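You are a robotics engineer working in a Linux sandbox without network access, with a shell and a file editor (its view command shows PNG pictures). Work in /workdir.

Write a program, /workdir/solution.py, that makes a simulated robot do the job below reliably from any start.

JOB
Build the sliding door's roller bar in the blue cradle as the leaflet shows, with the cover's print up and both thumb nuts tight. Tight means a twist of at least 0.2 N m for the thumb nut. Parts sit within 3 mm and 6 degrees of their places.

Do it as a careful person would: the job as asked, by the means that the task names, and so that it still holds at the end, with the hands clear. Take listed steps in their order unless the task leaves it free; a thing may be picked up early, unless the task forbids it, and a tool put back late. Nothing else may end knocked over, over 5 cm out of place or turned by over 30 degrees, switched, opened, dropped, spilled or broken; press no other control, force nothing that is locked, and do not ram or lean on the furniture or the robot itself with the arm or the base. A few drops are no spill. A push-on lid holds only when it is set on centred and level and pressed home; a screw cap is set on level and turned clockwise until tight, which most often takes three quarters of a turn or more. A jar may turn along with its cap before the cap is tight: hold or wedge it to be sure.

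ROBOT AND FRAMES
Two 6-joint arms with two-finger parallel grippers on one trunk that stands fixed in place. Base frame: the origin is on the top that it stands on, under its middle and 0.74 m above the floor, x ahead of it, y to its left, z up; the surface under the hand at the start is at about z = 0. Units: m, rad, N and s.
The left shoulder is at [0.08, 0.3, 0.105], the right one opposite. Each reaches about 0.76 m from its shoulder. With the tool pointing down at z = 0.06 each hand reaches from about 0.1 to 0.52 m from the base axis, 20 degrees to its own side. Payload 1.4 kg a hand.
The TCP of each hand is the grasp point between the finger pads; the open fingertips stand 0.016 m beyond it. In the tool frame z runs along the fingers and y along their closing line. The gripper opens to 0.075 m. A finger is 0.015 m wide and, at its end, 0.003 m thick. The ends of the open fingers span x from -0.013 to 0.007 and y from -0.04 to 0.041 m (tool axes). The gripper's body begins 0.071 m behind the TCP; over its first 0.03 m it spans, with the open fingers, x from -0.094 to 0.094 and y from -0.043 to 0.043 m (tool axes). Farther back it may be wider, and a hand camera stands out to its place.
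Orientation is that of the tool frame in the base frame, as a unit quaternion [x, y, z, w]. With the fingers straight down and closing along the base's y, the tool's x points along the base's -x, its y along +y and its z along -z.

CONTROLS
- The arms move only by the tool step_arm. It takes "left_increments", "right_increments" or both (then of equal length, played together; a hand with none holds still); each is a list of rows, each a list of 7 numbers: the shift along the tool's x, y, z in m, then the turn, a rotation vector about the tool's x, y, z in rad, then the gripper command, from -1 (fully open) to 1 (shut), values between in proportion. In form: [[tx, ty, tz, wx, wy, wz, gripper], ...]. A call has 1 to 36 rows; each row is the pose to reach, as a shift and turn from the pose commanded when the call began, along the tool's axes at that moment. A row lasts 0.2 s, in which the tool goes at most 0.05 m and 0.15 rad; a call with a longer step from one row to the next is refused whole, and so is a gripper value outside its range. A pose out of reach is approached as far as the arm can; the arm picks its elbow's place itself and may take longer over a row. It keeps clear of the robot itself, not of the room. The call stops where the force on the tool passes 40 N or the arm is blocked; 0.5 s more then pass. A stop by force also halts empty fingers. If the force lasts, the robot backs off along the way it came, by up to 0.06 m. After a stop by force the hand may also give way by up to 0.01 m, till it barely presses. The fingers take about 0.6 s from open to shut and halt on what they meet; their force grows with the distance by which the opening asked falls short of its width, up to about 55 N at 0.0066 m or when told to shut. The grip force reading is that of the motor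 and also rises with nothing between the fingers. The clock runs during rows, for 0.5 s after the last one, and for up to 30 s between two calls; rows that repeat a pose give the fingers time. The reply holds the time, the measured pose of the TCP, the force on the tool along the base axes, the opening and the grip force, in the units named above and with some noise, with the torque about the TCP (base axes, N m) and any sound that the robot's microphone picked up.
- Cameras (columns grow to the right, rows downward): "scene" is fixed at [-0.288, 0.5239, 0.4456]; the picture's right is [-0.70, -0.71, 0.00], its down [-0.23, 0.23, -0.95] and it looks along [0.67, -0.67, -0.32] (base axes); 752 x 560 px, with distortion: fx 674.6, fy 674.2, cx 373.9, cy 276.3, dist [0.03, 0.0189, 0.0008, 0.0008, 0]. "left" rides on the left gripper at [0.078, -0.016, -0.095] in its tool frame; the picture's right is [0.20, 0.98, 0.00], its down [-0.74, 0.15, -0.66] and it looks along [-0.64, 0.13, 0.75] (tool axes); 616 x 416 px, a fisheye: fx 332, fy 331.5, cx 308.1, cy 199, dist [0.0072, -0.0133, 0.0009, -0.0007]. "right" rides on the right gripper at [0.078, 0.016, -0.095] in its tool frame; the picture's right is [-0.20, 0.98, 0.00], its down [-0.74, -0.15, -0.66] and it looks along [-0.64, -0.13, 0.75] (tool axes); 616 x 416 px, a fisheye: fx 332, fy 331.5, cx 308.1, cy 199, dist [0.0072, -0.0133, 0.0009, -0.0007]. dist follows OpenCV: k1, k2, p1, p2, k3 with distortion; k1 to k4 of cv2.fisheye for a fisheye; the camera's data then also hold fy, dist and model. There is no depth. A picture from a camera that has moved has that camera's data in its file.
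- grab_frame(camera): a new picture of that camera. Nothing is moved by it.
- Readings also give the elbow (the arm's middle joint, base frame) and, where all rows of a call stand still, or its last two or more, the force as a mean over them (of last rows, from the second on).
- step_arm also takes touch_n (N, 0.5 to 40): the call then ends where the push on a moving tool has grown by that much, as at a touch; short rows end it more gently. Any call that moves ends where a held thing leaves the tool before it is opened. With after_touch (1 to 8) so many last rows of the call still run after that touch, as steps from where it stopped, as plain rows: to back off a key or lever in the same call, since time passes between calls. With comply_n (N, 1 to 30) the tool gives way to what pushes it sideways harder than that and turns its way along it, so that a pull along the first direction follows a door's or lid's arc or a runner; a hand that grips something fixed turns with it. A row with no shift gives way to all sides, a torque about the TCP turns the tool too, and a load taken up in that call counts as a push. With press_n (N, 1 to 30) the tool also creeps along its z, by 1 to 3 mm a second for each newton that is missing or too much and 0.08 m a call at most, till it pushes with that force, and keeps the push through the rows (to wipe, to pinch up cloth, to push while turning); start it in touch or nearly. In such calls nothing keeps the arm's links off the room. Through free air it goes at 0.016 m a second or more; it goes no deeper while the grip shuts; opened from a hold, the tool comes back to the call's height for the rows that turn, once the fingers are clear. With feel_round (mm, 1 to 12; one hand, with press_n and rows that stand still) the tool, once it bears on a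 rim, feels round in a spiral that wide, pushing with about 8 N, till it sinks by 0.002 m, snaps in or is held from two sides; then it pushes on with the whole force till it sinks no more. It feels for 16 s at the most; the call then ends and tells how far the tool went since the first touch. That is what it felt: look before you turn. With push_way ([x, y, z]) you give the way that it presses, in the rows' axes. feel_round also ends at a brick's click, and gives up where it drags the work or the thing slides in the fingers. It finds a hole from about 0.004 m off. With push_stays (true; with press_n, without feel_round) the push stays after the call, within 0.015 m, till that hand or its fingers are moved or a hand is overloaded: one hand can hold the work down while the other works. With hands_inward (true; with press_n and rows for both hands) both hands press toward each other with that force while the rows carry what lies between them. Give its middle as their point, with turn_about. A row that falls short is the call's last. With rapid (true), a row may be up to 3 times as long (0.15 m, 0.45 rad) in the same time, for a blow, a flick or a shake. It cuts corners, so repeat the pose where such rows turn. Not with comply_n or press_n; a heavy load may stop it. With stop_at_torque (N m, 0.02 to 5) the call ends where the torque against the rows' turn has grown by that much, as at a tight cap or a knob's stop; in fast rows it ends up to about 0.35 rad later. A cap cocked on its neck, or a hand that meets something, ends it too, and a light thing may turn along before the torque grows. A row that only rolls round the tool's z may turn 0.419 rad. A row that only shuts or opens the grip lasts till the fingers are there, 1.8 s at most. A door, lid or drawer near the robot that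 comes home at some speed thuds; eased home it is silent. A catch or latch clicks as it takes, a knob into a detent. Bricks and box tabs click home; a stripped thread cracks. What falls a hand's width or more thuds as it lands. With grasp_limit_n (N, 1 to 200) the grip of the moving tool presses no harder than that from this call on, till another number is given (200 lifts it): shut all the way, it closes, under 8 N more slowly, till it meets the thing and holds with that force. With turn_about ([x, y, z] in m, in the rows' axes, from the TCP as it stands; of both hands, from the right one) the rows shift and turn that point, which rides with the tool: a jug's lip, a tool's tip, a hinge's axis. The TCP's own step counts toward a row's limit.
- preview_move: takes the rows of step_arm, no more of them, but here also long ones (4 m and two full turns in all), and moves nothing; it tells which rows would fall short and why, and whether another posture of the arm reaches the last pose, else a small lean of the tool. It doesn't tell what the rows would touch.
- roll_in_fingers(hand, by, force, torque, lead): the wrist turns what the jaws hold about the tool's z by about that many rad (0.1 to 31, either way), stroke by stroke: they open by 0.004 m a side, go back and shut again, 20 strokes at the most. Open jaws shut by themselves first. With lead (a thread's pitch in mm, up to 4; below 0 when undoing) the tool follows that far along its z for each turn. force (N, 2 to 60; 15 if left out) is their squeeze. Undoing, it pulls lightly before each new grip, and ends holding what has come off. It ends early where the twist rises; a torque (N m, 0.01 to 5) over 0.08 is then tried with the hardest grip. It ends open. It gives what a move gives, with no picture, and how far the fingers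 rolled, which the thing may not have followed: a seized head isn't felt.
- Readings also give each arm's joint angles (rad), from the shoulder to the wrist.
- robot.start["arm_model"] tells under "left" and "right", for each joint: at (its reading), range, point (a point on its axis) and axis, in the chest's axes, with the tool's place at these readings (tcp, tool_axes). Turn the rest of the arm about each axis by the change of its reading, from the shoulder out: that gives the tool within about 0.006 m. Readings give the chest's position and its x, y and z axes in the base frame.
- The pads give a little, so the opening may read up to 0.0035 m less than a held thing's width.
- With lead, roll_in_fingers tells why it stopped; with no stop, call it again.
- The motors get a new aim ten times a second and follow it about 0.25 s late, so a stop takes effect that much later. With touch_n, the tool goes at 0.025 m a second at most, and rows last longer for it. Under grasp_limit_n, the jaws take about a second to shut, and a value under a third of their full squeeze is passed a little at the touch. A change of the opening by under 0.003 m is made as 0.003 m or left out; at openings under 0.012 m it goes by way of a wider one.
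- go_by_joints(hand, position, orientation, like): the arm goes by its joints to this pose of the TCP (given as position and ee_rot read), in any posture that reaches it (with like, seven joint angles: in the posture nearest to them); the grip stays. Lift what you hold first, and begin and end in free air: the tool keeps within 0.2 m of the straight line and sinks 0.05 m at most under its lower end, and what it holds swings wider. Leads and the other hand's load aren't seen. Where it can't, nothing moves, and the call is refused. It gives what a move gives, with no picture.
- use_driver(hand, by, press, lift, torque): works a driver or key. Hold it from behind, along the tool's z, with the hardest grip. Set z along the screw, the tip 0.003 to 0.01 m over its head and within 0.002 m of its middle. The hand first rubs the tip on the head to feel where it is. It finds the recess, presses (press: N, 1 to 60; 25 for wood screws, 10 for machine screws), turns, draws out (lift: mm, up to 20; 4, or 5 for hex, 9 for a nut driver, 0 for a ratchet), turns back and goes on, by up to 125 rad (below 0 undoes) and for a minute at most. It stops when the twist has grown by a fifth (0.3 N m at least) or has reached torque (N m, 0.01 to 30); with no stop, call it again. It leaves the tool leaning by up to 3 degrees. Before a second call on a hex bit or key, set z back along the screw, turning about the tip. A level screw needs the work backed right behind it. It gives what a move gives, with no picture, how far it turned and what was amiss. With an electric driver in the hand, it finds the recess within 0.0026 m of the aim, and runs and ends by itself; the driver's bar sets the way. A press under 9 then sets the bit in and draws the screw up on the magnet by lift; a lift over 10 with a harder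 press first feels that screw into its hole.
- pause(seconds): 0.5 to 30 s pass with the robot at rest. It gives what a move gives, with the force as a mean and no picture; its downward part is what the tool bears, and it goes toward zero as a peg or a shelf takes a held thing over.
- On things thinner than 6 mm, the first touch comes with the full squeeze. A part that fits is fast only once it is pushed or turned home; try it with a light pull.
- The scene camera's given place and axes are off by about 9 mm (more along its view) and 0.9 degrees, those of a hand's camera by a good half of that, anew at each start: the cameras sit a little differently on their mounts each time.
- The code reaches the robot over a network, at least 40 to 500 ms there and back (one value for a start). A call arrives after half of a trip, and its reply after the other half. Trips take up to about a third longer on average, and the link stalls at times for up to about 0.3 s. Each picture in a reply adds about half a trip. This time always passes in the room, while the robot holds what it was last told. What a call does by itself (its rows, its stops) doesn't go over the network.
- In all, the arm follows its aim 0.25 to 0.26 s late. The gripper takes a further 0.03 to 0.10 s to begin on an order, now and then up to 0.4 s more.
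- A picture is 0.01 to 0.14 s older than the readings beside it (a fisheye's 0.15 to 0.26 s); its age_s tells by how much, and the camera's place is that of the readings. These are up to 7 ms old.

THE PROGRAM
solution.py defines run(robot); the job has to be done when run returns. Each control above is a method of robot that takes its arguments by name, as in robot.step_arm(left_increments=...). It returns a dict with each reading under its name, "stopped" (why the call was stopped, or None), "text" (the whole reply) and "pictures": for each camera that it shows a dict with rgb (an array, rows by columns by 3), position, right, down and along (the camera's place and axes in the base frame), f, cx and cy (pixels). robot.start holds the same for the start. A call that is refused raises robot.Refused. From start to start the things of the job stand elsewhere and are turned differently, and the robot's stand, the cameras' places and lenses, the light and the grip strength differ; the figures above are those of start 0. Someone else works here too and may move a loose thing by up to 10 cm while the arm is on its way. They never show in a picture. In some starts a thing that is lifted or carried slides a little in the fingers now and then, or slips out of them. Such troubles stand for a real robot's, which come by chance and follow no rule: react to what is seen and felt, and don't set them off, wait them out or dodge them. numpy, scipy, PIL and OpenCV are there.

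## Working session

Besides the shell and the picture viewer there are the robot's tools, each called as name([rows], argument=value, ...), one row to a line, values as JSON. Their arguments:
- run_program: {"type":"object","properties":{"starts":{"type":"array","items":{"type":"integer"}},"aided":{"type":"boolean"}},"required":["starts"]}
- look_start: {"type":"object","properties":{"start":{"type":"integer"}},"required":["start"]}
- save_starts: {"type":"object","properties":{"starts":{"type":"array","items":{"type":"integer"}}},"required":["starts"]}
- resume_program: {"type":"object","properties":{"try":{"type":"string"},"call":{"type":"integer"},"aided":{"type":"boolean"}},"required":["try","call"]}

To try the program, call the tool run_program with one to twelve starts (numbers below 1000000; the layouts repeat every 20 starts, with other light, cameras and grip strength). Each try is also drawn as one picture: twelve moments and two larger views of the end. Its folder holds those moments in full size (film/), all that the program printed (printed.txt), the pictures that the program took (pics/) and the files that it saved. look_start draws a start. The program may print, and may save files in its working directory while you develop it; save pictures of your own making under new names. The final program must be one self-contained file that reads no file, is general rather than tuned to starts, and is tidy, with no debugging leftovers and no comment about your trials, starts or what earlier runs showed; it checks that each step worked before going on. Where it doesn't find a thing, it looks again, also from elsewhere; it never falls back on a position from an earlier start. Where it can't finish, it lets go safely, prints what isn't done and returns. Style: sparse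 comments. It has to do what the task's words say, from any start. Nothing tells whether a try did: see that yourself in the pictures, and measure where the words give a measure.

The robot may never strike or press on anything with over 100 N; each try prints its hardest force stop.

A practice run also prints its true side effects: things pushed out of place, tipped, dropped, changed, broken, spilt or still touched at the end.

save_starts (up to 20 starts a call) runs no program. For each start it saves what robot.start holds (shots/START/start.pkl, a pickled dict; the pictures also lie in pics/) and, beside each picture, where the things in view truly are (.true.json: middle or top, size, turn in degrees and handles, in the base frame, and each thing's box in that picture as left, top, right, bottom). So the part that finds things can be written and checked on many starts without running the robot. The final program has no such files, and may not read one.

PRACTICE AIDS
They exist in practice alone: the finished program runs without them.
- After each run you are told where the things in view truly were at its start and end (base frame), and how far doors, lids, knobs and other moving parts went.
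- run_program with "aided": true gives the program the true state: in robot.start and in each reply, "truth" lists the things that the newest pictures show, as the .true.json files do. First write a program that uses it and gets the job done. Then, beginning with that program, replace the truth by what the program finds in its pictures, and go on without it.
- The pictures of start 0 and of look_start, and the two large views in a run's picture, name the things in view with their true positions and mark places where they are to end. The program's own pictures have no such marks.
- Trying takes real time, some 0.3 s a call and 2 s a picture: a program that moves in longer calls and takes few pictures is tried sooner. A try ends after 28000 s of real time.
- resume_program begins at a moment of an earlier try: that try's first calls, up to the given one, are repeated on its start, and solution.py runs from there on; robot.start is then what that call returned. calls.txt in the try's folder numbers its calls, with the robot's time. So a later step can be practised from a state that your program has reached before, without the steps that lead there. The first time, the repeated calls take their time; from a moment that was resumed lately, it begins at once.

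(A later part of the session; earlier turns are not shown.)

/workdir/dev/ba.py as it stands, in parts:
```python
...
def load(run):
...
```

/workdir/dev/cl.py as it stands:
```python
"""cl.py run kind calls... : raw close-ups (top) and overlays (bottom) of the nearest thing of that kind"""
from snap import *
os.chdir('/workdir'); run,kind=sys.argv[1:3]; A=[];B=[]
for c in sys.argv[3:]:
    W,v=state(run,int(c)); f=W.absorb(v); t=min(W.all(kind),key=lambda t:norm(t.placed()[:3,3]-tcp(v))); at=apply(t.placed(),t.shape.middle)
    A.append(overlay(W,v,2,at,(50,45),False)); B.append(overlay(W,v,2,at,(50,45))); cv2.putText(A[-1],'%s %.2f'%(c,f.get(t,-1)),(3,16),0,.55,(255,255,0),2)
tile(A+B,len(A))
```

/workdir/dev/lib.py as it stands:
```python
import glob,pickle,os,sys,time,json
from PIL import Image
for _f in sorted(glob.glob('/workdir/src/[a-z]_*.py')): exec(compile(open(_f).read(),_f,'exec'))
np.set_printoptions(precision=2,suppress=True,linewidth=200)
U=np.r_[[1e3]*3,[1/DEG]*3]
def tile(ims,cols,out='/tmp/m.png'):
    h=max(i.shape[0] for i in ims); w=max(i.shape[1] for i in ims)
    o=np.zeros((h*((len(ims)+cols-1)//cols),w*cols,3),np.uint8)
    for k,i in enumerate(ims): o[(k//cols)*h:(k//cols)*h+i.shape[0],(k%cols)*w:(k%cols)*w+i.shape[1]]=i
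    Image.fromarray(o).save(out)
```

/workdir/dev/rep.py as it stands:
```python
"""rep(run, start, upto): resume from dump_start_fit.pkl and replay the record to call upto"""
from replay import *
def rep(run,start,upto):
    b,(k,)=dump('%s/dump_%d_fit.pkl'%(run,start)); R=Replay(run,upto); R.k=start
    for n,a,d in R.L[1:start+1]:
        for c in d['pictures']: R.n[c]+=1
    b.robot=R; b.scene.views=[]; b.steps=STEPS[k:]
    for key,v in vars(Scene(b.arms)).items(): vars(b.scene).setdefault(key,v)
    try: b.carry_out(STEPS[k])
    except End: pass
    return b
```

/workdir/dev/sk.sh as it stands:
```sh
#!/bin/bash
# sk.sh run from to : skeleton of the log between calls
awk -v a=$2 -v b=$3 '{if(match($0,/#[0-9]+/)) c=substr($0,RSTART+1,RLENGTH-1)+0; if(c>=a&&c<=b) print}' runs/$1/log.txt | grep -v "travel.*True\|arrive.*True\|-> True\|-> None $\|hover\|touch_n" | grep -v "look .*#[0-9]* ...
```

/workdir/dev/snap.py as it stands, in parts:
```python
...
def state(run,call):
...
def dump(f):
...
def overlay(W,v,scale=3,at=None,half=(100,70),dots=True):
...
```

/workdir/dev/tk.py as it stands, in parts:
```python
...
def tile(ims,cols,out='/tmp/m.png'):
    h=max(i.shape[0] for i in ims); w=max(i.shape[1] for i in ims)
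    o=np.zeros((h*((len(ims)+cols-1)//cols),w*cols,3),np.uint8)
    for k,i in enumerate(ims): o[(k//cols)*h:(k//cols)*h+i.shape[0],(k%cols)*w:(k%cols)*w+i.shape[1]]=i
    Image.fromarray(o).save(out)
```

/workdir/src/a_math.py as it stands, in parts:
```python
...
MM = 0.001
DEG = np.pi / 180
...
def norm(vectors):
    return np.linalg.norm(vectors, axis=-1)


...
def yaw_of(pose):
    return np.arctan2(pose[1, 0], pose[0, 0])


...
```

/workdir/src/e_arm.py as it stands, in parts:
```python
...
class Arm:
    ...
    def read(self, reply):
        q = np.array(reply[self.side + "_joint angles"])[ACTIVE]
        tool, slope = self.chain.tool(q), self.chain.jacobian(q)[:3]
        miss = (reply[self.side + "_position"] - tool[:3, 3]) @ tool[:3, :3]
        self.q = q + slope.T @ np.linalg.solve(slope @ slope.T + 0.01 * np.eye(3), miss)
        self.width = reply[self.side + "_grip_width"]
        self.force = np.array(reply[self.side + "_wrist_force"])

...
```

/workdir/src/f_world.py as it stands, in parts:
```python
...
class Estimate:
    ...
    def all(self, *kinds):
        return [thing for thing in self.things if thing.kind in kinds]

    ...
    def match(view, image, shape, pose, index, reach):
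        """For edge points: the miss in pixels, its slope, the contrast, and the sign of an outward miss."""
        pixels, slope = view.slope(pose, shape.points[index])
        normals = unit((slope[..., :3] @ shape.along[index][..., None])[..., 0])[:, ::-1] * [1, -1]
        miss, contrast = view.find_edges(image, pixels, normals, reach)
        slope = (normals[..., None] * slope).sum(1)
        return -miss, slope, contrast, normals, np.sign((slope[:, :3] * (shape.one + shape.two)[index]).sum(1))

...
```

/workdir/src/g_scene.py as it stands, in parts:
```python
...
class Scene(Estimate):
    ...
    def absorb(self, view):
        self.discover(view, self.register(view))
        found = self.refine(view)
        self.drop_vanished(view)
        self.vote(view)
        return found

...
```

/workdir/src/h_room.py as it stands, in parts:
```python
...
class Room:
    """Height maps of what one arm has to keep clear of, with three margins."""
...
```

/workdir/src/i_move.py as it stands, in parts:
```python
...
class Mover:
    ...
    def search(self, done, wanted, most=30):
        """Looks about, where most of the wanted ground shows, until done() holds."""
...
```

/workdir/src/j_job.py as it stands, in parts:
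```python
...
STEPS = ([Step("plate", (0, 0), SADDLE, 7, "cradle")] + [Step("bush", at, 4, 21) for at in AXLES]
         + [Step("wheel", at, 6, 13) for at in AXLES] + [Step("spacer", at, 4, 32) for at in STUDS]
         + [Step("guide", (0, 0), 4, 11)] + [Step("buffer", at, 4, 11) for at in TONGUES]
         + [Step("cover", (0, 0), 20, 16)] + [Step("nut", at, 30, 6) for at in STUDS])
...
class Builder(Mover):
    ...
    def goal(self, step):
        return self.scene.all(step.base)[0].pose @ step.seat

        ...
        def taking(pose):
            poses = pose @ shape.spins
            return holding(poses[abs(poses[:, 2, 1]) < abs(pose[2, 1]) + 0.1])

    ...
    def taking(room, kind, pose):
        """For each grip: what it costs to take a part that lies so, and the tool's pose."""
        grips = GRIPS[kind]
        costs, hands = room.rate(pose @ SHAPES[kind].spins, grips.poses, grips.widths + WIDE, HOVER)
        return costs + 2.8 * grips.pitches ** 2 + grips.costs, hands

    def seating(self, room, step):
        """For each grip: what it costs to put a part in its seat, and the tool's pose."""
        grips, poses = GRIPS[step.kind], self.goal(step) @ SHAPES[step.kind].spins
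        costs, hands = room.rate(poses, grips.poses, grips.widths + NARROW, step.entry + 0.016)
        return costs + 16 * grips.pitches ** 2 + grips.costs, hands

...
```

```bash
cd /workdir; cat > dev/fl.py <<'EOF'
"""fl.py runs: one line for each step with an injected drop"""
import sys,re
for run in sys.argv[1:]:
    s=open(run+'/log.txt').read(); parts=re.split(r'\n(?=\[\d+ #\d+\] fit )',s)[1:]
    for i,p in enumerate(parts):
        h=re.match(r'\[(\d+) #(\d+)\] fit (\w+)',p); ts=re.findall(r'\[(\d+) #(\d+)\]',parts[i+1] if i+1<len(parts) else p); t1=ts[0] if i+1<len(parts) else ts[-1]
        ok=not re.search(r'\n  -> None',p) and 'Traceback' not in p
        g=[]
        last=''
        for l in p.split('\n'):
            if ' plan ' in l: last=l
            if '] grasp' in l:
                m=re.search(r'\]t(\d+)',l); n=re.search(r'to tilt (\d+)',last); g.append(('t'+m[1] if m else 'g')+('>'+n[1] if n else ''))
            if 'FAULT' in l: g.append('F'+re.search(r'#\d+',l)[0])
            elif 'left the tool' in l: g.append('slip')
            if '-> None width' in l: g.append('x')
            if '(inf' in l and ' plan ' in l: g.append('INF')
            if '] rake' in l: g.append('rake')
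            if 'released' in l: g.append('ok' if 'True' in l else 'BAD')
        if len(g)>4 or not ok: print(run[-3:],'#%s-%s'%(h[2],t1[1]),h[3],'%ds'%(int(t1[0])-int(h[1])),' '.join(g),'' if ok else 'FAILED','TRACE' if 'Traceback' in p else '')
EOF
python3 dev/fl.py runs/041_*; cat dev/drops.py
```

```text
220 #178-223 bush 130s t103>20 F#198 INF FAILED 
220 #283-332 wheel 112s t0 F#290 t90>161 t0 ok  
220 #332-351 wheel 44s  FAILED 
220 #351-412 spacer 146s g F#362 INF g t0 ok  
220 #412-484 spacer 172s g F#419 INF INF FAILED 
220 #640-652 nut 34s t180>89 F#654 FAILED 
222 #159-236 bush 216s INF INF t103>20 F#167 t103>102 x t103>102 x t103>102 t103>20 t0 ok  
222 #411-500 spacer 304s t90>90 F#432 INF INF FAILED 
222 #533-582 buffer 129s g F#543 g g ok  
222 #672-733 nut 178s INF t180>89 F#683 t180>89 t90>18 t0 ok  
225 #129-221 bush 261s t0 F#136 INF INF FAILED 
225 #221-325 bush 269s  FAILED 
225 #325-446 wheel 310s g F#335 g g FAILED 
225 #515-537 wheel 76s INF FAILED 
225 #714-759 cover 118s g slip g slip g ok  
225 #790-863 nut 212s t0 F#797 t90>90 t0 ok  
228 #176-266 bush 268s INF INF t103>102 x t103>102 x t103>102 x t103>102 x t103>102 x t103>102 x FAILED 
228 #365-438 wheel 175s t0 F#395 INF FAILED 
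228 #646-671 nut 59s t0 F#656 t180>89 FAILED 
230 #134-239 bush 267s g F#141 t103>102 t103>102 t103>20 x t103>20 x t103>20 x t103>20 x t103>20 x FAILED 
230 #239-301 bush 148s t103>20 x t103>20 x t103>102 F#278 t0 ok  
230 #340-390 wheel 120s g F#350 g g ok  
230 #390-444 wheel 122s t0 F#398 t0 BAD g ok  
230 #444-461 wheel 39s  FAILED 
230 #494-569 spacer 190s t90>90 F#503 t90>18 x t90>161 t0 ok  
230 #630-668 buffer 109s t90>18 F#646 INF FAILED 
230 #720-774 nut 132s t0 F#727 t180>89 t0 ok  
import sys,pickle,numpy as np,re
NAME={'axle plate':'plate','cover plate':'cover','track guide':'guide','flanged bush':'bush','grooved wheel':'wheel','spacer sleeve':'spacer','end buffer':'buffer','thumb nut':'nut'}
def drops(run):
    L=pickle.load(open(run+'/log.pkl','rb')); log=open(run+'/log.txt').read()
    for m in re.finditer(r'FAULT (\w+) row (\d+) #(\d+) T\[(.*)\]',log):
        kind,c,p=m[1],int(m[3]),np.array(m[4].split(),float)/1e3
        old=[np.array(t['centre']) for n,k,d in L[:c] for t in d.get('truth') or [] if NAME.get(t['name'])==kind]; hit=None
        for i in range(c,min(c+25,len(L))):
            new=[t for t in L[i][2].get('truth') or [] if NAME.get(t['name'])==kind and all(np.linalg.norm(o-t['centre'])>0.002 for o in old)]
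            if new: hit=i,min(new,key=lambda t:np.linalg.norm(p-t['centre'])); break
        yield kind,int(m[2]),c,p,hit
if __name__=='__main__':
    for run in sys.argv[1:]:
        print(run[-2:],' | '.join('%s r%d #%d '%(k[:3],r,c)+('?' if not h else 'd%d z%d t%d'%(1e3*np.linalg.norm((p-h[1]['centre'])[:2]),h[1]['centre'][2]*1e3,h[1]['tilt'])) for k,r,c,p,h in drops(run)))
```

```bash
cd /workdir; python3 dev/drops.py runs/041_* ; grep -h -B0 -- "-> None width" runs/041_*/log.txt | tr -d '\n'; echo; W=170 N=30 dev/sk.sh 041_start228 176 215
```

```text
20 bus r9 #91 d138 z8 t103 | bus r10 #125 d107 z8 t0 | bus r15 #156 d43 z36 t0 | bus r5 #198 d89 z8 t103 | whe r17 #232 d20 z36 t0 | whe r10 #261 d283 z6 t0 | whe r18 #290 d108 z46 t90 | spa r18 #362 d50 z36 t0 | spa r6 #419 d118 z16 t0 | gui r15 #493 d6 z8 t0 | buf r18 #526 d188 z8 t0 | buf r5 #563 d161 z8 t180 | nut r2 #616 d104 z7 t180 | nut r7 #654 d142 z7 t180
22 bus r3 #69 d46 z8 t0 | bus r5 #98 d139 z8 t103 | bus r17 #132 d268 z8 t0 | bus r17 #167 d20 z8 t103 | whe r13 #245 d155 z6 t180 | whe r8 #280 d171 z6 t0 | whe r4 #318 d59 z6 t180 | whe r5 #349 d153 z6 t0 | spa r12 #383 d93 z7 t90 | spa r10 #432 d79 z7 t90 | gui r6 #510 d24 z8 t0 | buf r2 #543 d87 z11 t90 | buf r4 #591 d37 z8 t180 | nut r7 #644 d139 z7 t180 | nut r4 #683 d54 z7 t179
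25 bus r4 #68 d134 z8 t0 | bus r12 #97 ? | bus r12 #136 ? | whe r15 #335 ? | whe r17 #455 ? | whe r9 #488 ? | spa r12 #546 ? | spa r12 #591 d35 z8 t180 | gui r17 #625 d100 z8 t0 | buf r17 #658 d73 z8 t0 | buf r13 #692 d233 z8 t0 | nut r3 #767 d141 z7 t0 | nut r17 #797 d57 z61 t0
28 bus r15 #83 d177 z8 t0 | bus r11 #117 d250 z8 t103 | bus r15 #152 d215 z8 t0 | whe r5 #273 d74 z6 t0 | whe r3 #306 d138 z6 t0 | whe r8 #335 ? | whe r17 #395 d222 z18 t90 | spa r2 #449 d115 z8 t0 | spa r15 #481 d197 z8 t0 | gui r4 #510 d155 z8 t180 | buf r16 #541 ? | buf r8 #575 d158 z8 t180 | nut r9 #624 ? | nut r2 #656 d64 z7 t180
30 bus r8 #81 d172 z8 t0 | bus r9 #110 d249 z8 t103 | bus r11 #141 d80 z8 t103 | bus r8 #278 d1 z8 t0 | whe r14 #309 d183 z44 t41 | whe r2 #350 d118 z6 t0 | whe r9 #398 d133 z6 t0 | spa r14 #470 d159 z7 t90 | spa r15 #503 d36 z7 t90 | gui r17 #576 d54 z8 t0 | buf r15 #605 d188 z11 t90 | buf r4 #646 d80 z8 t0 | nut r10 #698 d133 z55 t1 | nut r12 #727 d92 z7 t180
    -> None width 27.2--    -> None width 27.4--    -> None width 27.3--    -> None width 27.3--    -> None width 27.3--    -> None width 27.3--    -> None width 27.3--    -> None width 27.3--    -> None width 27.0--    -> None width 27.0--    -> None width 22.9--    -> None width 25.2--    -> None width 27.0--    -> None width 27.4--    -> None width 27.0--    -> None width 27.0
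 released [-0.2 -0. -0. 0. 0.1 0. ] True
 -> bush[ 331 -289 28] 
[408 #176] fit bush@[105 -10]
 plan bush@[105 -10] -> (inf bush[424 31 11]t103 L 0 0 None None) 
 look R #186 new ['bush[ 633 -799 11]t103']
 plan bush@[105 -10] -> (inf bush[ 633 -799 11]t103 L 0 0 None None) 
 look L #202 new ['bush[412 32 11]t103'] gone ['bush[424 31 11]t103']
 plan bush@[105 -10] -> (7.31 bush[412 32 11]t103 L 59 0.014 T[419 35 20] T[295 119 11]) pitch 12 lean 0 width 14 to tilt 102
 look L #205 new ['bush[ 728 -113 11]t103']
 plan bush@[105 -10] -> (8.51 bush[415 34 11]t103 L 63 0.014 T[418 35 19] T[295 119 11]) pitch 32 lean 0 width 14 to tilt 102
 plan bush@[105 -10] -> (10 bush[415 34 11]t103 L 60 0.014 T[421 35 20] T[295 119 11]) pitch 17 lean 0 width 14 to tilt 102
 [480 #207] grasp (10 bush[415 34 11]t103 L 60 0.014 T[421 35 20] T[295 119 11])
 -> None width 27.3
 plan bush@[105 -10] -> (10.9 bush[415 34 11]t103 R 61 0.014 T[420 35 20] T[231 -29 11]) pitch 22 lean 0 width 14 to tilt 102
```

```bash
cd /workdir; cat > dev/t62.py <<'EOF'
import pickle,re,glob,sys
for run in sys.argv[1:]:
    L=pickle.load(open(run+'/log.pkl','rb')); out=[]
    for m in re.finditer(r'#(\d+)\] grasp \(\S+ (\w+)\[[^\]]*\]t(\d\d+) (\w)',open(run+'/log.txt').read()):
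        c=int(m[1]); side={'L':'left','R':'right'}[m[4]]
        w=[d[side+'_grip_width'] for n,k,d in L[c+1:c+8] if n=='step_arm' and k.get(side+'_increments',[[0]])[-1][-1]==1]
        out.append('#%d %s%s %s'%(c,m[2][:3],m[3],'%.1f'%(w[0]*1e3) if w else '-'))
    print(run[-3:],' | '.join(out))
EOF
python3 dev/t62.py runs/041_*; cd dev; OMP_NUM_THREADS=1 python3 cl.py runs/041_start228 bush 205 207
```

```text
220 #193 bus103 12.3 | #301 whe90 34.7 | #644 nut180 25.6
222 #162 bus103 12.2 | #174 bus103 18.2 | #181 bus103 18.4 | #188 bus103 12.2 | #202 bus103 12.2 | #427 spa90 12.1 | #586 buf90 37.4 | #675 nut180 25.4 | #693 nut180 25.2 | #714 nut90 25.0
225 #586 spa90 11.8 | #844 nut90 25.2
228 #207 bus103 18.3 | #217 bus103 18.3 | #226 bus103 18.3 | #245 bus103 18.3 | #254 bus103 18.3 | #261 bus103 18.3 | #663 nut180 25.3
230 #150 bus103 12.2 | #165 bus103 12.6 | #180 bus103 18.1 | #192 bus103 - | #209 bus103 17.8 | #218 bus103 18.1 | #229 bus103 - | #245 bus103 18.1 | #257 bus103 - | #273 bus103 12.6 | #496 spa90 11.8 | #518 spa90 0.0 | #534 spa90 12.2 | #636 buf90 36.6 | #752 nut180 25.2
```

View /tmp/m.png

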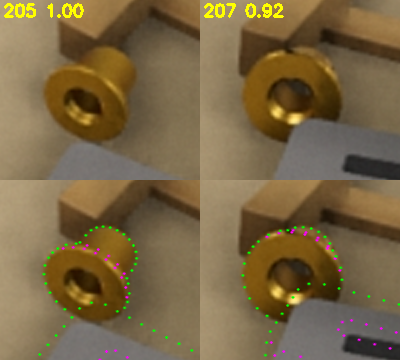

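```bash
cd /workdir; for a in "220 198 223" "220 419 484" "220 654 690" "222 159 162" "222 432 500" "228 395 438" "228 656 702" "230 646 668"; do set -- $a; echo "== $a"; W=150 N=14 dev/sk.sh 041_start$1 $2 $3 | grep -v "dropped\|-> False\|step_arm\|released"; done
```

```text
== 220 198 223
 FAULT bush row 5 #198 T[297 25 69]
 look R #205 new ['bush[265 -53 11]t103']
 plan bush@[105 -10] -> (inf bush[265 -53 11]t103 L 0 0 None None) 
[534 #223] fit wheel@[-105 -10]
 plan wheel@[-105 -10] -> (1.06 wheel[ 235 -163 0] R 5 0.036 T[ 235 -162 18] None) pitch 0 lean 0 width 36
== 220 419 484
 FAULT spacer row 6 #419 T[ 326 -310 88]
 plan spacer@[75 12] -> (7.24 spacer[510 515 0] L 13 0.014 T[508 508 19] T[200 -25 0]) pitch 49 lean 0 width 14
 refind spacer[510 515 0] arr [0.0, 0.0, 0.0, 0.0, 0.0, 0.0] -> 0.147 
 look R #447 new ['spacer[ 623 -735 7]t90']
 plan spacer@[75 12] -> (inf spacer[ 623 -735 7]t90 L 0 0 None None) 
 look L #452 new ['wheel[ 128 -414 0]t0']
 look R #465 new ['spacer[ 55 -913 7]t90']
 plan spacer@[75 12] -> (inf spacer[ 55 -913 7]t90 L 0 0 None None) 
[1142 #484] fit guide@[0 0]
 plan guide@[0 0] -> (4.75 guide[ 242 -611 0] R 19 0.032 T[ 242 -611 20] T[ 225 -550 0]) pitch 0 lean 0 width 32
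== 220 654 690
 FAULT nut row 7 #654 T[ 282 -527 41]
 look R #658 new ['bush[ 412 -557 11]t103']
== 222 159 162
 -> bush[317 5 28] 
[410 #159] fit bush@[105 -10]
 plan bush@[105 -10] -> (inf bush[693 70 11]t103 L 0 0 None None) 
 plan bush@[105 -10] -> (inf bush[849 128 11]t103 L 0 0 None None) 
 plan bush@[105 -10] -> (4.78 bush[440 87 10]t103 L 50 0.014 T[440 103 18] T[373 277 3]) pitch -33 lean 0 width 14 to tilt 20
 plan bush@[105 -10] -> (4.68 bush[441 86 11]t103 L 50 0.014 T[441 103 18] T[373 274 3]) pitch -33 lean 0 width 14 to tilt 20
 [423 #162] grasp (4.68 bush[441 86 11]t103 L 50 0.014 T[441 103 18] T[373 274 3])
 -> bush(held) width 12.2
== 222 432 500
 FAULT spacer row 10 #432 T[176 -13 53]
 look R #436 new ['spacer[214 56 0]t0']
 plan spacer@[75 12] -> (4.72 spacer[214 56 0]t0 L 6 0.014 T[213 57 20] None) pitch 10 lean 0 width 14
 look L #441 new ['spacer[211 50 7]t90'] gone ['spacer[215 56 0]t0']
 plan spacer@[75 12] -> (inf spacer[211 50 7]t90 L 0 0 None None) 
 look R #455 new ['bush[ 601 -515 11]t103', 'spacer[ 684 -685 7]t90', 'spacer[ 606 -497 7]t90'] gone ['bush[ 603 -514 11]t103']
 plan spacer@[75 12] -> (inf spacer[ 684 -685 7]t90 L 0 0 None None) 
 plan spacer@[75 12] -> (6.5 spacer[ 606 -497 7]t90 R 46 0.014 T[ 605 -481 16] T[ 348 -226 2]) pitch -40 lean 0 width 14 to tilt 18
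 look R #459 gone ['bush[ 601 -515 11]t103', 'spacer[ 606 -497 7]t90']
 look R #473 new ['spacer[ 695 -462 7]t90', 'spacer[ 606 -497 7]t90']
 plan spacer@[75 12] -> (7.14 spacer[ 695 -462 7]t90 R 64 0.014 T[ 694 -462 15] T[ 349 -223 17]) pitch 50 lean 0 width 14 to tilt 161
 plan spacer@[75 12] -> (3.38 spacer[ 606 -497 7]t90 R 46 0.014 T[ 604 -481 16] T[ 348 -226 2]) pitch -40 lean 0 width 14 to tilt 18
 look R #480 gone ['spacer[ 606 -497 7]t90']
== 228 395 438
 FAULT wheel row 17 #395 T[ 336 -375 71]
 look L #421 new ['wheel[ 127 -365 18]t90']
 plan wheel@[105 -10] -> (inf wheel[ 127 -365 18]t90 L 0 0 None None) 
[1069 #438] fit spacer@[-75 12]
 plan spacer@[-75 12] -> (1.7 spacer[204 106 0] R 6 0.014 T[204 104 20] None) pitch 10 lean 0 width 14
== 228 656 702
 FAULT nut row 2 #656 T[ 237 -396 50]
 look R #660 new ['nut[ 219 -447 14]t180']
 plan nut@[75 12] -> (11.5 nut[ 219 -447 14]t180 R 9 0.026 T[ 217 -439 14] T[181 -4 13]) pitch 45 lean 0 width 26 to tilt 89
 plan nut@[75 12] -> (11.4 nut[ 218 -447 14]t180 R 9 0.026 T[ 216 -439 14] T[181 -4 13]) pitch 45 lean 0 width 26 to tilt 89
 [1592 #663] grasp (11.4 nut[ 218 -447 14]t180 R 9 0.026 T[ 216 -439 14] T[181 -4 13])
 -> nut(held) width 25.3
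 [1610 #671] set_down R T[181 -4 13]
 refind nut(held) -> 0.8 
 slipped [-9. 0. 14.1 -1.1 -2.7 3.1]
 down [ 1.7 3.9 -0.8 0.5 -0. 0. ]
== 230 646 668
 FAULT buffer row 4 #646 T[360 437 52]
 look L #650 new ['buffer[403 369 0]t0']
 plan buffer@[142 0] -> (inf buffer[403 369 0]t0 L 0 0.038 T[410 373 19] None) pitch -44 lean 0 width 38
[1612 #668] fit cover@[0 0]
 plan cover@[0 0] -> (8.21 cover[470 -77 14] R 22 0.046 T[469 -81 28] None) pitch 25 lean 0 width 46
```

```bash
cd /workdir; awk '/#663\] grasp/,0' runs/041_start228/log.txt | cut -c1-190 | head -32; cd dev;  OMP_NUM_THREADS=1 python3 cl.py runs/041_start228 nut 663 674
```

```text
  [1592 #663] grasp (11.4 nut[ 218 -447   14]t180 R 9 0.026 T[ 216 -439   14] T[181  -4  13])
    arrive R T[ 216 -439   14] 0.018 -> True miss [-0.5  1.3  2.4  0.3  0.1 -0.6]
    arrive R T[ 216 -439   14] 0.018 -> True miss [-2.   0.1  1.7  0.3  0.3 -0.4]
    arrive R T[ 216 -439   14] 0.018 -> True miss [-1.6  0.7  0.9  0.6 -0.  -0.8]
    -> nut(held) width 25.3
  [1610 #671] set_down R T[181  -4  13]
    arrive R T[182  -5  38] afar=True -> True miss [ 1.5 -3.4 -3.9 -0.6 -0.5  0.5]
    look R -> {nut:0.68 bush:0.89} #674 jump [ 0.   0.4 -0.2 -0.1  0.  -0. ] slid [-0.3 -0.  -0.2  0.1  0.4 -0.1]
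    refind  nut(held)   -> 0.8 
    slipped [-9.   0.  14.1 -1.1 -2.7  3.1]
    arrive R T[182 -12  54] afar=True -> True miss [-1.3 -1.8 -5.9  0.6 -0.8 -0. ]
    look R -> {nut:0.80} #677 jump [ 0.1 -0.2  0.1  0.   0.   0.1] slid [-0.3 -0.1  0.3  0.1 -0.7 -0.1]
    #678 step_arm {'touch_n': 8} F [0.1, 0.7, 1.9] T 0.14 w 0.0253 | stopped in row 12 (right hand): the force on the tool changed by as much as was asked; the commanded pose now lies on the
    down [ 1.7  3.9 -0.8  0.5 -0.   0. ]
    look R -> {} #684 jump [ 0.  -0.1  0.   0.   0.   0. ]
    -> None 
  #685 step_arm {} F [-0.6, 0.8, -2.6] T -0.05 w 0.075 | heard: thud, thud, thud
  travel R [0.52, -0.21, 1.96, 1.44, 1.57, -0.0] -> True 
  look R -> {cover:0.98 plate:0.79 cradle:0.23} #686 jump [ 0.1  0.1  0.  -0.   0.1  0. ]
  travel R [0.87, -0.21, 1.96, 1.44, 1.57, -0.0] -> True 
  look R -> {cover:0.99 plate:0.78 cradle:0.19} #688 jump [ 0.6  0.1 -0.  -0.   0.1 -0.1]
  travel R [0.87, -0.2, 1.73, 1.35, 1.57, -0.0] -> True 
  look R -> {cover:0.99 plate:0.97 cradle:0.22} #690 jump [-0.4 -0.4 -0.   0.1 -0.1  0.1]
  travel R [-0.52, -0.2, 1.73, 1.35, 1.57, -0.0] -> True 
  look R -> {cover:0.97 plate:0.75 buffer:0.67} #692 jump [-0.5  0.5 -0.1 -0.1 -0.1 -0. ]
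  travel R [-0.99, -0.28, 2.05, 1.46, 1.55, -1.52] -> True 
  look R -> {wheel:1.00 cover:1.00 cradle:0.45} #694 jump [ 0.7  0.4  0.2 -0.2  0.2  0. ]
  travel L [0.52, -0.2, 1.73, 1.35, 1.57, 0.0] -> True 
  look L -> {cover:0.98 plate:0.93 cradle:0.95} #697 jump [ 0.1 -0.1  0.1  0.1  0.1 -0. ]
  travel R [-0.87, -0.26, 1.99, 1.41, 1.57, -0.0] -> True 
  travel L [0.52, 0.2, 1.26, 1.29, 1.57, 0.0] -> True 
  look L -> {bush:1.00 buffer:0.86 cover:0.99} #700 jump [-0.3  0.4 -0.3 -0.1 -0.1 -0.1]
```

View /tmp/m.png

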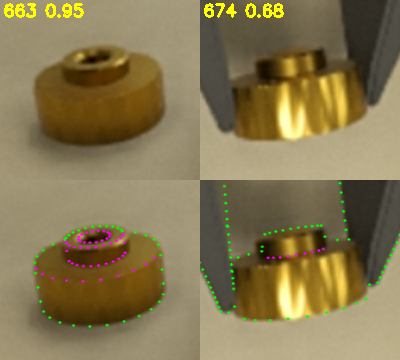

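```bash
cd /workdir; for a in "225 136 221" "225 335 446" "225 515 537" "220 362 412" "230 398 444"; do set -- $a; echo "== $a"; W=140 N=22 dev/sk.sh 041_start$1 $2 $3 | grep -v "dropped\|-> False\|step_arm" | sed 's/ lean 0//; s/plan [a-z]*@\[[^]]*\] -> //'; done; sed -n 1,12p dev/sheet.py
```

```text
== 225 136 221
 FAULT bush row 12 #136 T[ 349 -129 67]
 look R #140 new ['bush[327 -86 39]t103']
 (7.24 bush[327 -86 39]t103 R 57 0.014 T[336 -84 48] T[143 -22 11]) pitch 2 width 14 to tilt 102
 (inf bush[ 718 -216 11]t103 L 0 0 None None) 
 (6.93 bush[188 76 11]t103 L 49 0.014 T[196 91 17] T[125 3 3]) pitch -38 width 14 to tilt 20
 look L #149 new ['bush[192 78 0]t0'] gone ['bush[188 74 11]t103']
 (4.76 bush[192 78 0]t0 R 5 0.014 T[192 79 22] None) pitch 0 width 14
 (inf bush[198 79 11]t103 L 0 0 None None) 
 look R #155 new ['bush[326 -86 39]t103']
 (7.25 bush[326 -86 39]t103 R 57 0.014 T[336 -84 48] T[143 -22 11]) pitch 2 width 14 to tilt 102
 look R #160 new ['bush[325 -86 39]t103']
 (7.24 bush[325 -86 39]t103 R 57 0.014 T[334 -82 48] T[143 -22 11]) pitch 2 width 14 to tilt 102
 look R #167 new ['bush[328 -83 39]t103']
 (7.3 bush[328 -83 39]t103 R 57 0.014 T[335 -77 48] T[143 -22 11]) pitch 2 width 14 to tilt 102
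 look R #178 new ['bush[327 -83 39]t103']
 (7.3 bush[327 -83 39]t103 R 57 0.014 T[335 -77 48] T[143 -22 11]) pitch 2 width 14 to tilt 102
 look R #185 new ['bush[326 -87 39]t103']
 (7.25 bush[326 -87 39]t103 R 57 0.014 T[335 -84 48] T[143 -22 11]) pitch 2 width 14 to tilt 102
 look R #190 new ['bush[325 -86 39]t103']
 (7.25 bush[325 -86 39]t103 R 57 0.014 T[334 -82 48] T[143 -22 11]) pitch 2 width 14 to tilt 102
== 225 335 446
 FAULT wheel row 15 #335 T[371 133 70]
 look L #339 new ['bush[ 339 -106 39]t103']
 look L #341 new ['wheel[311 41 46]t90']
 (2.99 wheel[311 41 46]t90 R 60 0.036 T[311 41 57] T[149 -49 17]) pitch 30 width 36 to tilt 161
 (8.96 wheel[315 35 46]t90 R 56 0.036 T[314 39 58] T[151 -56 18]) pitch 10 width 36 to tilt 90
 (1.72 wheel[ 246 -203 0] R 6 0.036 T[ 245 -203 19] None) pitch 10 width 36
 (1.63 wheel[ 246 -203 0] R 6 0.036 T[ 245 -203 19] None) pitch 10 width 36
 [955 #350] grasp (1.63 wheel[ 246 -203 0] R 6 0.036 T[ 245 -203 19] None)
 -> wheel(held) width 33.9
 [966 #354] insert R wheel@[-105 -10]
 down [-0.1 0.3 11. 0.6 -0.6 0. ]
 down [-0. 1.1 11.1 0.6 -0.8 0. ]
 down [-0.9 1.4 11. 0.3 -0.6 0. ]
 down [ 0.5 0.2 10.8 0.4 -0.8 0. ]
 [1043 #387] put_aside R
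 [1043 #387] set_down R T[250 25 0]
 look R #389 new ['bush[193 83 11]t103'] gone ['bush[199 78 11]t103']
 down [-1.5 1.3 1.1 -0.2 0.2 0. ]
 (1.16 wheel[249 25 0] L 5 0.036 T[249 25 18] None) pitch 0 width 36
== 225 515 537
 released [-0.5 0.1 0.2 -0. -0. 0. ] True
 -> wheel[322 -91 30] 
[1371 #515] fit wheel@[105 -10]
 (9.05 wheel[311 34 28]t0 L 9 0.036 T[309 38 47] T[175 -75 0]) pitch 31 width 36
 (inf wheel[ 465 -156 0]t0 L 0 0.036 T[ 472 -156 17] None) pitch -44 width 36
 look R #526 new ['bush[ 628 -600 11]t103']
[1447 #537] fit spacer@[-75 12]
 (1.44 spacer[203 60 0] L 6 0.014 T[202 61 21] None) pitch 10 width 14
== 220 362 412
 FAULT spacer row 18 #362 T[ 357 -174 76]
 look R #366 new ['spacer[ 332 -131 35]t90']
 (inf spacer[ 332 -131 35]t90 L 0 0 None None) 
 (4.6 spacer[269 107 0] R 6 0.014 T[269 106 20] None) pitch 10 width 14
 (4.54 spacer[270 107 0] R 6 0.014 T[269 106 21] None) pitch 10 width 14
 [872 #369] grasp (4.54 spacer[270 107 0] R 6 0.014 T[269 106 21] None)
 -> spacer(held) width 12.3
 [881 #373] insert R spacer@[-75 12]
 look R #377 new ['spacer[ 332 -122 28]t0'] gone ['spacer[ 333 -131 35]t90']
 down [-0.2 1.7 15.4 0.1 -0.3 0. ]
 pressed [-0. -1.3 14.8 0.9 0.3 -0. ]
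 refind spacer(held) -> 0.923 
 slipped [ 5.5 -0. 11.5 0.5 -5.3 0.2]
 refind spacer(held) -> 0.9 
 slipped [ 5.7 -1.3 3.6 -1.6 -38.5 -1.2]
 [911 #386] put_aside R
 [911 #386] set_down R T[ 250 -150 0]
 down [-0.4 -0. -2.4 -0.1 0. 0. ]
== 230 398 444
 FAULT wheel row 9 #398 T[345 -39 104]
 look R #402 new ['wheel[ 363 -169 0]t0']
 (5.64 wheel[ 363 -169 0]t0 R 7 0.036 T[ 361 -170 19] None) pitch 18 width 36
 (4.05 wheel[ 363 -169 0]t0 R 7 0.036 T[ 361 -170 19] None) pitch 18 width 36
 [956 #405] grasp (4.05 wheel[ 363 -169 0]t0 R 7 0.036 T[ 361 -170 19] None)
 -> wheel(held) width 34.8
 [966 #409] insert R wheel@[ 45 -10]
 down [-0.4 0.5 -2.1 0.1 -0.2 0. ]
 released [-0.6 0.6 -2.3 0.2 -0.7 0. ] False
 (2.22 wheel[328 108 28] L 5 0.036 T[328 108 45] None) pitch 0 lean 1 width 36
 (1.71 wheel[328 108 28] L 5 0.036 T[328 108 46] None) pitch 0 lean 1 width 36
 [1006 #425] grasp (1.71 wheel[328 108 28] L 5 0.036 T[328 108 46] None)
 -> wheel(held) width 34.0
 [1016 #429] insert L wheel@[ 45 -10]
 down [-0.3 -0.8 -1.8 0. 0.1 -0. ]
 released [-0.8 -0.1 -0.4 -0. -0.2 0. ] True
 -> wheel[328 107 30] 
[1042 #444] fit wheel@[105 -10]
"""sheet.py run from to [cols] [w] -> /tmp/m.png"""
import sys,glob,cv2,numpy as np,os
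from PIL import Image
r,a,b=sys.argv[1],int(sys.argv[2]),int(sys.argv[3]); C=int(sys.argv[4]) if len(sys.argv)>4 else 4; W=int(sys.argv[5]) if len(sys.argv)>5 else 400
ims=[]
for f in sorted(glob.glob(r+'/pics/*.png'),key=lambda f:int(os.path.basename(f).split('_')[0])):
    n=os.path.basename(f)[:-4]
    if a<=int(n.split('_')[0])<=b:
        im=cv2.resize(np.array(Image.open(f).convert('RGB')),(W,W*416//616),interpolation=cv2.INTER_AREA); cv2.putText(im,n,(3,16),0,.55,(255,255,0),2); ims.append(im)
ims+=[ims[0]*0]*(-len(ims)%C); Image.fromarray(np.vstack([np.hstack(ims[i:i+C]) for i in range(0,len(ims),C)])).save('/tmp/m.png')
```

```bash
cd /workdir; grep -n "look R.*#14[0-9]\|look R.*#34[0-9]\|look L.*#5[12][0-9]" runs/041_start225/log.txt | cut -c1-110; cat > dev/at.py <<'EOF'
"""at.py run:call:x,y,z ... : close-ups (raw over overlay) around a point (mm)"""
from snap import *
os.chdir('/workdir'); A=[];B=[]
for s in sys.argv[1:]:
    run,c,p=s.split(':'); W,v=state('runs/'+run,int(c)); f=W.absorb(v); at=np.array(p.split(','),float)*MM
    A.append(overlay(W,v,2,at,(70,55),False)); B.append(overlay(W,v,2,at,(70,55))); cv2.putText(A[-1],run[-3:]+' '+c,(3,16),0,.55,(255,255,0),2)
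tile(A+B*(not os.environ.get('RAW')),min(len(A),5))
EOF
```

```text
117:    look R -> {plate:0.93 cradle:1.00 guide:1.00} #140 jump [ 0.2  0.2  0.2 -0.   0.1  0.2] new ['bush[327
122:  look R -> {plate:0.86 cradle:0.65 bush:0.19} #143 jump [-0.3 -0.5 -0.4  0.1 -0.1 -0.2]
329:  look R -> {plate:0.95 wheel:0.42 cradle:1.00} #346 jump [ 0.3 -0.5 -0.3  0.1  0.1 -0.1]
332:  look R -> {plate:1.00 wheel:0.35 cradle:1.00} #348 jump [-0.1  0.6  0.5 -0.1  0.1 -0.2]
505:  look L -> {plate:0.91 cradle:0.82 wheel:0.48} #520 jump [-0.4 -0.2  0.3 -0.  -0.1 -0.1]
508:  look L -> {bush:0.44 plate:0.81 spacer:0.29} #522 jump [ 0.7 -0.   0.1  0.   0.2  0.3]
510:  look L -> {plate:0.86 cradle:1.00 wheel:0.86} #524 jump [-0.5  0.4 -0.3 -0.1 -0.2 -0.2]
```

```bash
cd /workdir; grep -n "look R.*#42[0-9]" runs/041_start220/log.txt | cut -c1-100; cd dev; RAW=1 OMP_NUM_THREADS=1 python3 at.py 041_start225:140:326,-86,39 041_start225:143:326,-86,39 041_start225:346:315,35,46 041_start225:348:315,35,46 041_start225:520:315,35,46 041_start230:650:403,369,5 041_start220:205:270,-58,8 041_start220:366:332,-125,36 041_start220:377:332,-125,36 041_start222:441:214,54,7
```

```text
437:    look R -> {plate:0.78 cradle:0.95 wheel:1.00} #423 jump [ 0.2  0.1  0.2  0.   0.1 -0. ]
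439:    look R -> {plate:0.74 cradle:0.98 wheel:1.00} #425 jump [-0.5  0.2 -0.1 -0.1 -0.1 -0.2]
441:    look R -> {plate:0.72 cradle:0.94 wheel:1.00} #427 jump [ 0.6 -0.7  0.1  0.2  0.2  0.2]
443:    look R -> {plate:0.81 cradle:0.84 wheel:1.00} #429 jump [-0.3  0.4 -0.1 -0.1 -0.1 -0.2]
```

View /tmp/m.png

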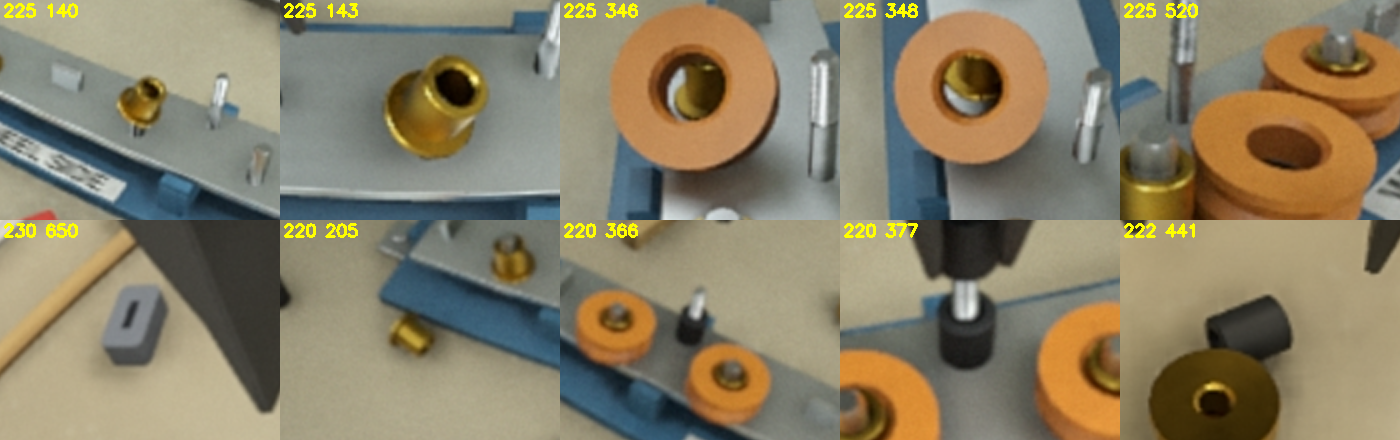

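```bash
cd /workdir; ls runs/041_start230/dump_*plan* runs/041_start22[0258]/dump_*plan* | tr '\n' ' ' | sed 's/runs.041_start//g; s/dump_//g; s/_plan.pkl//g'; cat dev/t36.py; cat > dev/t63.py <<'EOF'
from rep import *
os.chdir('/workdir')
b,_=dump('runs/041_start230/dump_668_fit.pkl'); W=b.scene
t=[t for t in W.all('buffer') if not t.fitted][0]; print(t.pose[:3,3],yaw_of(t.pose)/DEG)
for a in b.arms:
    R=Room(W,a,[t],True); print(a.side,b.taking(R,'buffer',t.pose)[0].min(), b.seating(R,STEPS[13])[0].min())
print([(x.kind,(x.pose[:3,3]*1e3).round(),x.fitted) for x in W.things if norm((x.pose-b.goal(STEPS[13]))[:2,3])<.06])
EOF
cd dev; OMP_NUM_THREADS=1 python3 t63.py
```

```text
220/205 222/159 225/143 225/153 225/36 225/40 228/176 228/186 228/259 228/261 """t36.py dump... : map, terrain and arms"""
import sys; sys.path.insert(0,'/workdir/dev')
from snap import *
PAL=np.array([[230,220,190],[255,255,0],[255,120,0],[255,0,0],[0,0,0],[120,120,160],[0,0,255],[0,200,0],[255,255,255]],np.uint8)
ims=[]
for f in sys.argv[1:]:
    b,_=dump(f); W=b.scene; im=PAL[np.where(W.votes.sum(2)>0,W.votes.argmax(2),8)].copy(); hard,cl=W.terrain()
    for lv,c in((0.001,(255,0,255)),(0.3,(200,0,0))):
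        cv2.drawContours(im,cv2.findContours((hard>lv).astype(np.uint8),cv2.RETR_LIST,cv2.CHAIN_APPROX_NONE)[0],-1,c,1)
    for t in W.things: im[cell_of(apply(t.pose,t.shape.top))]=(0,160,255)
    L=snaps(os.path.dirname(f))[1]
    for n,k,d in L:
        if n=='step_arm' and 'leant' in d['text']:
            a=b.arms['right_increments' in k]; q=np.array(d[a.side+'_joint angles'])[ACTIVE]; im[cell_of(apply(a.hand_at(q),BULK))]=(255,0,0); last=q,a
    if 'last' in dir():
        q,a=last; c=W.all('cradle')[0].pose; print(q,'bulk behind',apply(inv(c)@a.hand_at(q),BULK)[:,1].max(),apply(inv(c),a.chain.joints(q)[1])[:,1:]); del last
    for a in b.arms: im[cell_of(a.chain.foot)]=0; im[cell_of(apply(a.hand_at(a.park),BULK))]=(0,100,0)
    ims.append(np.ascontiguousarray(cv2.resize(im,None,fx=1.7,fy=1.7,interpolation=cv2.INTER_NEAREST)[::-1,::-1]))
tile(ims,2)
[0.4  0.37 0.  ] 31.474447796301973
left 0.438578173748555 inf
right inf inf
[('bush', array([329.,  48.,  28.]), True), ('wheel', array([348.,  30.,  28.]), False)]ls: cannot access 'runs/041_start230/dump_*plan*': No such file or directory
```

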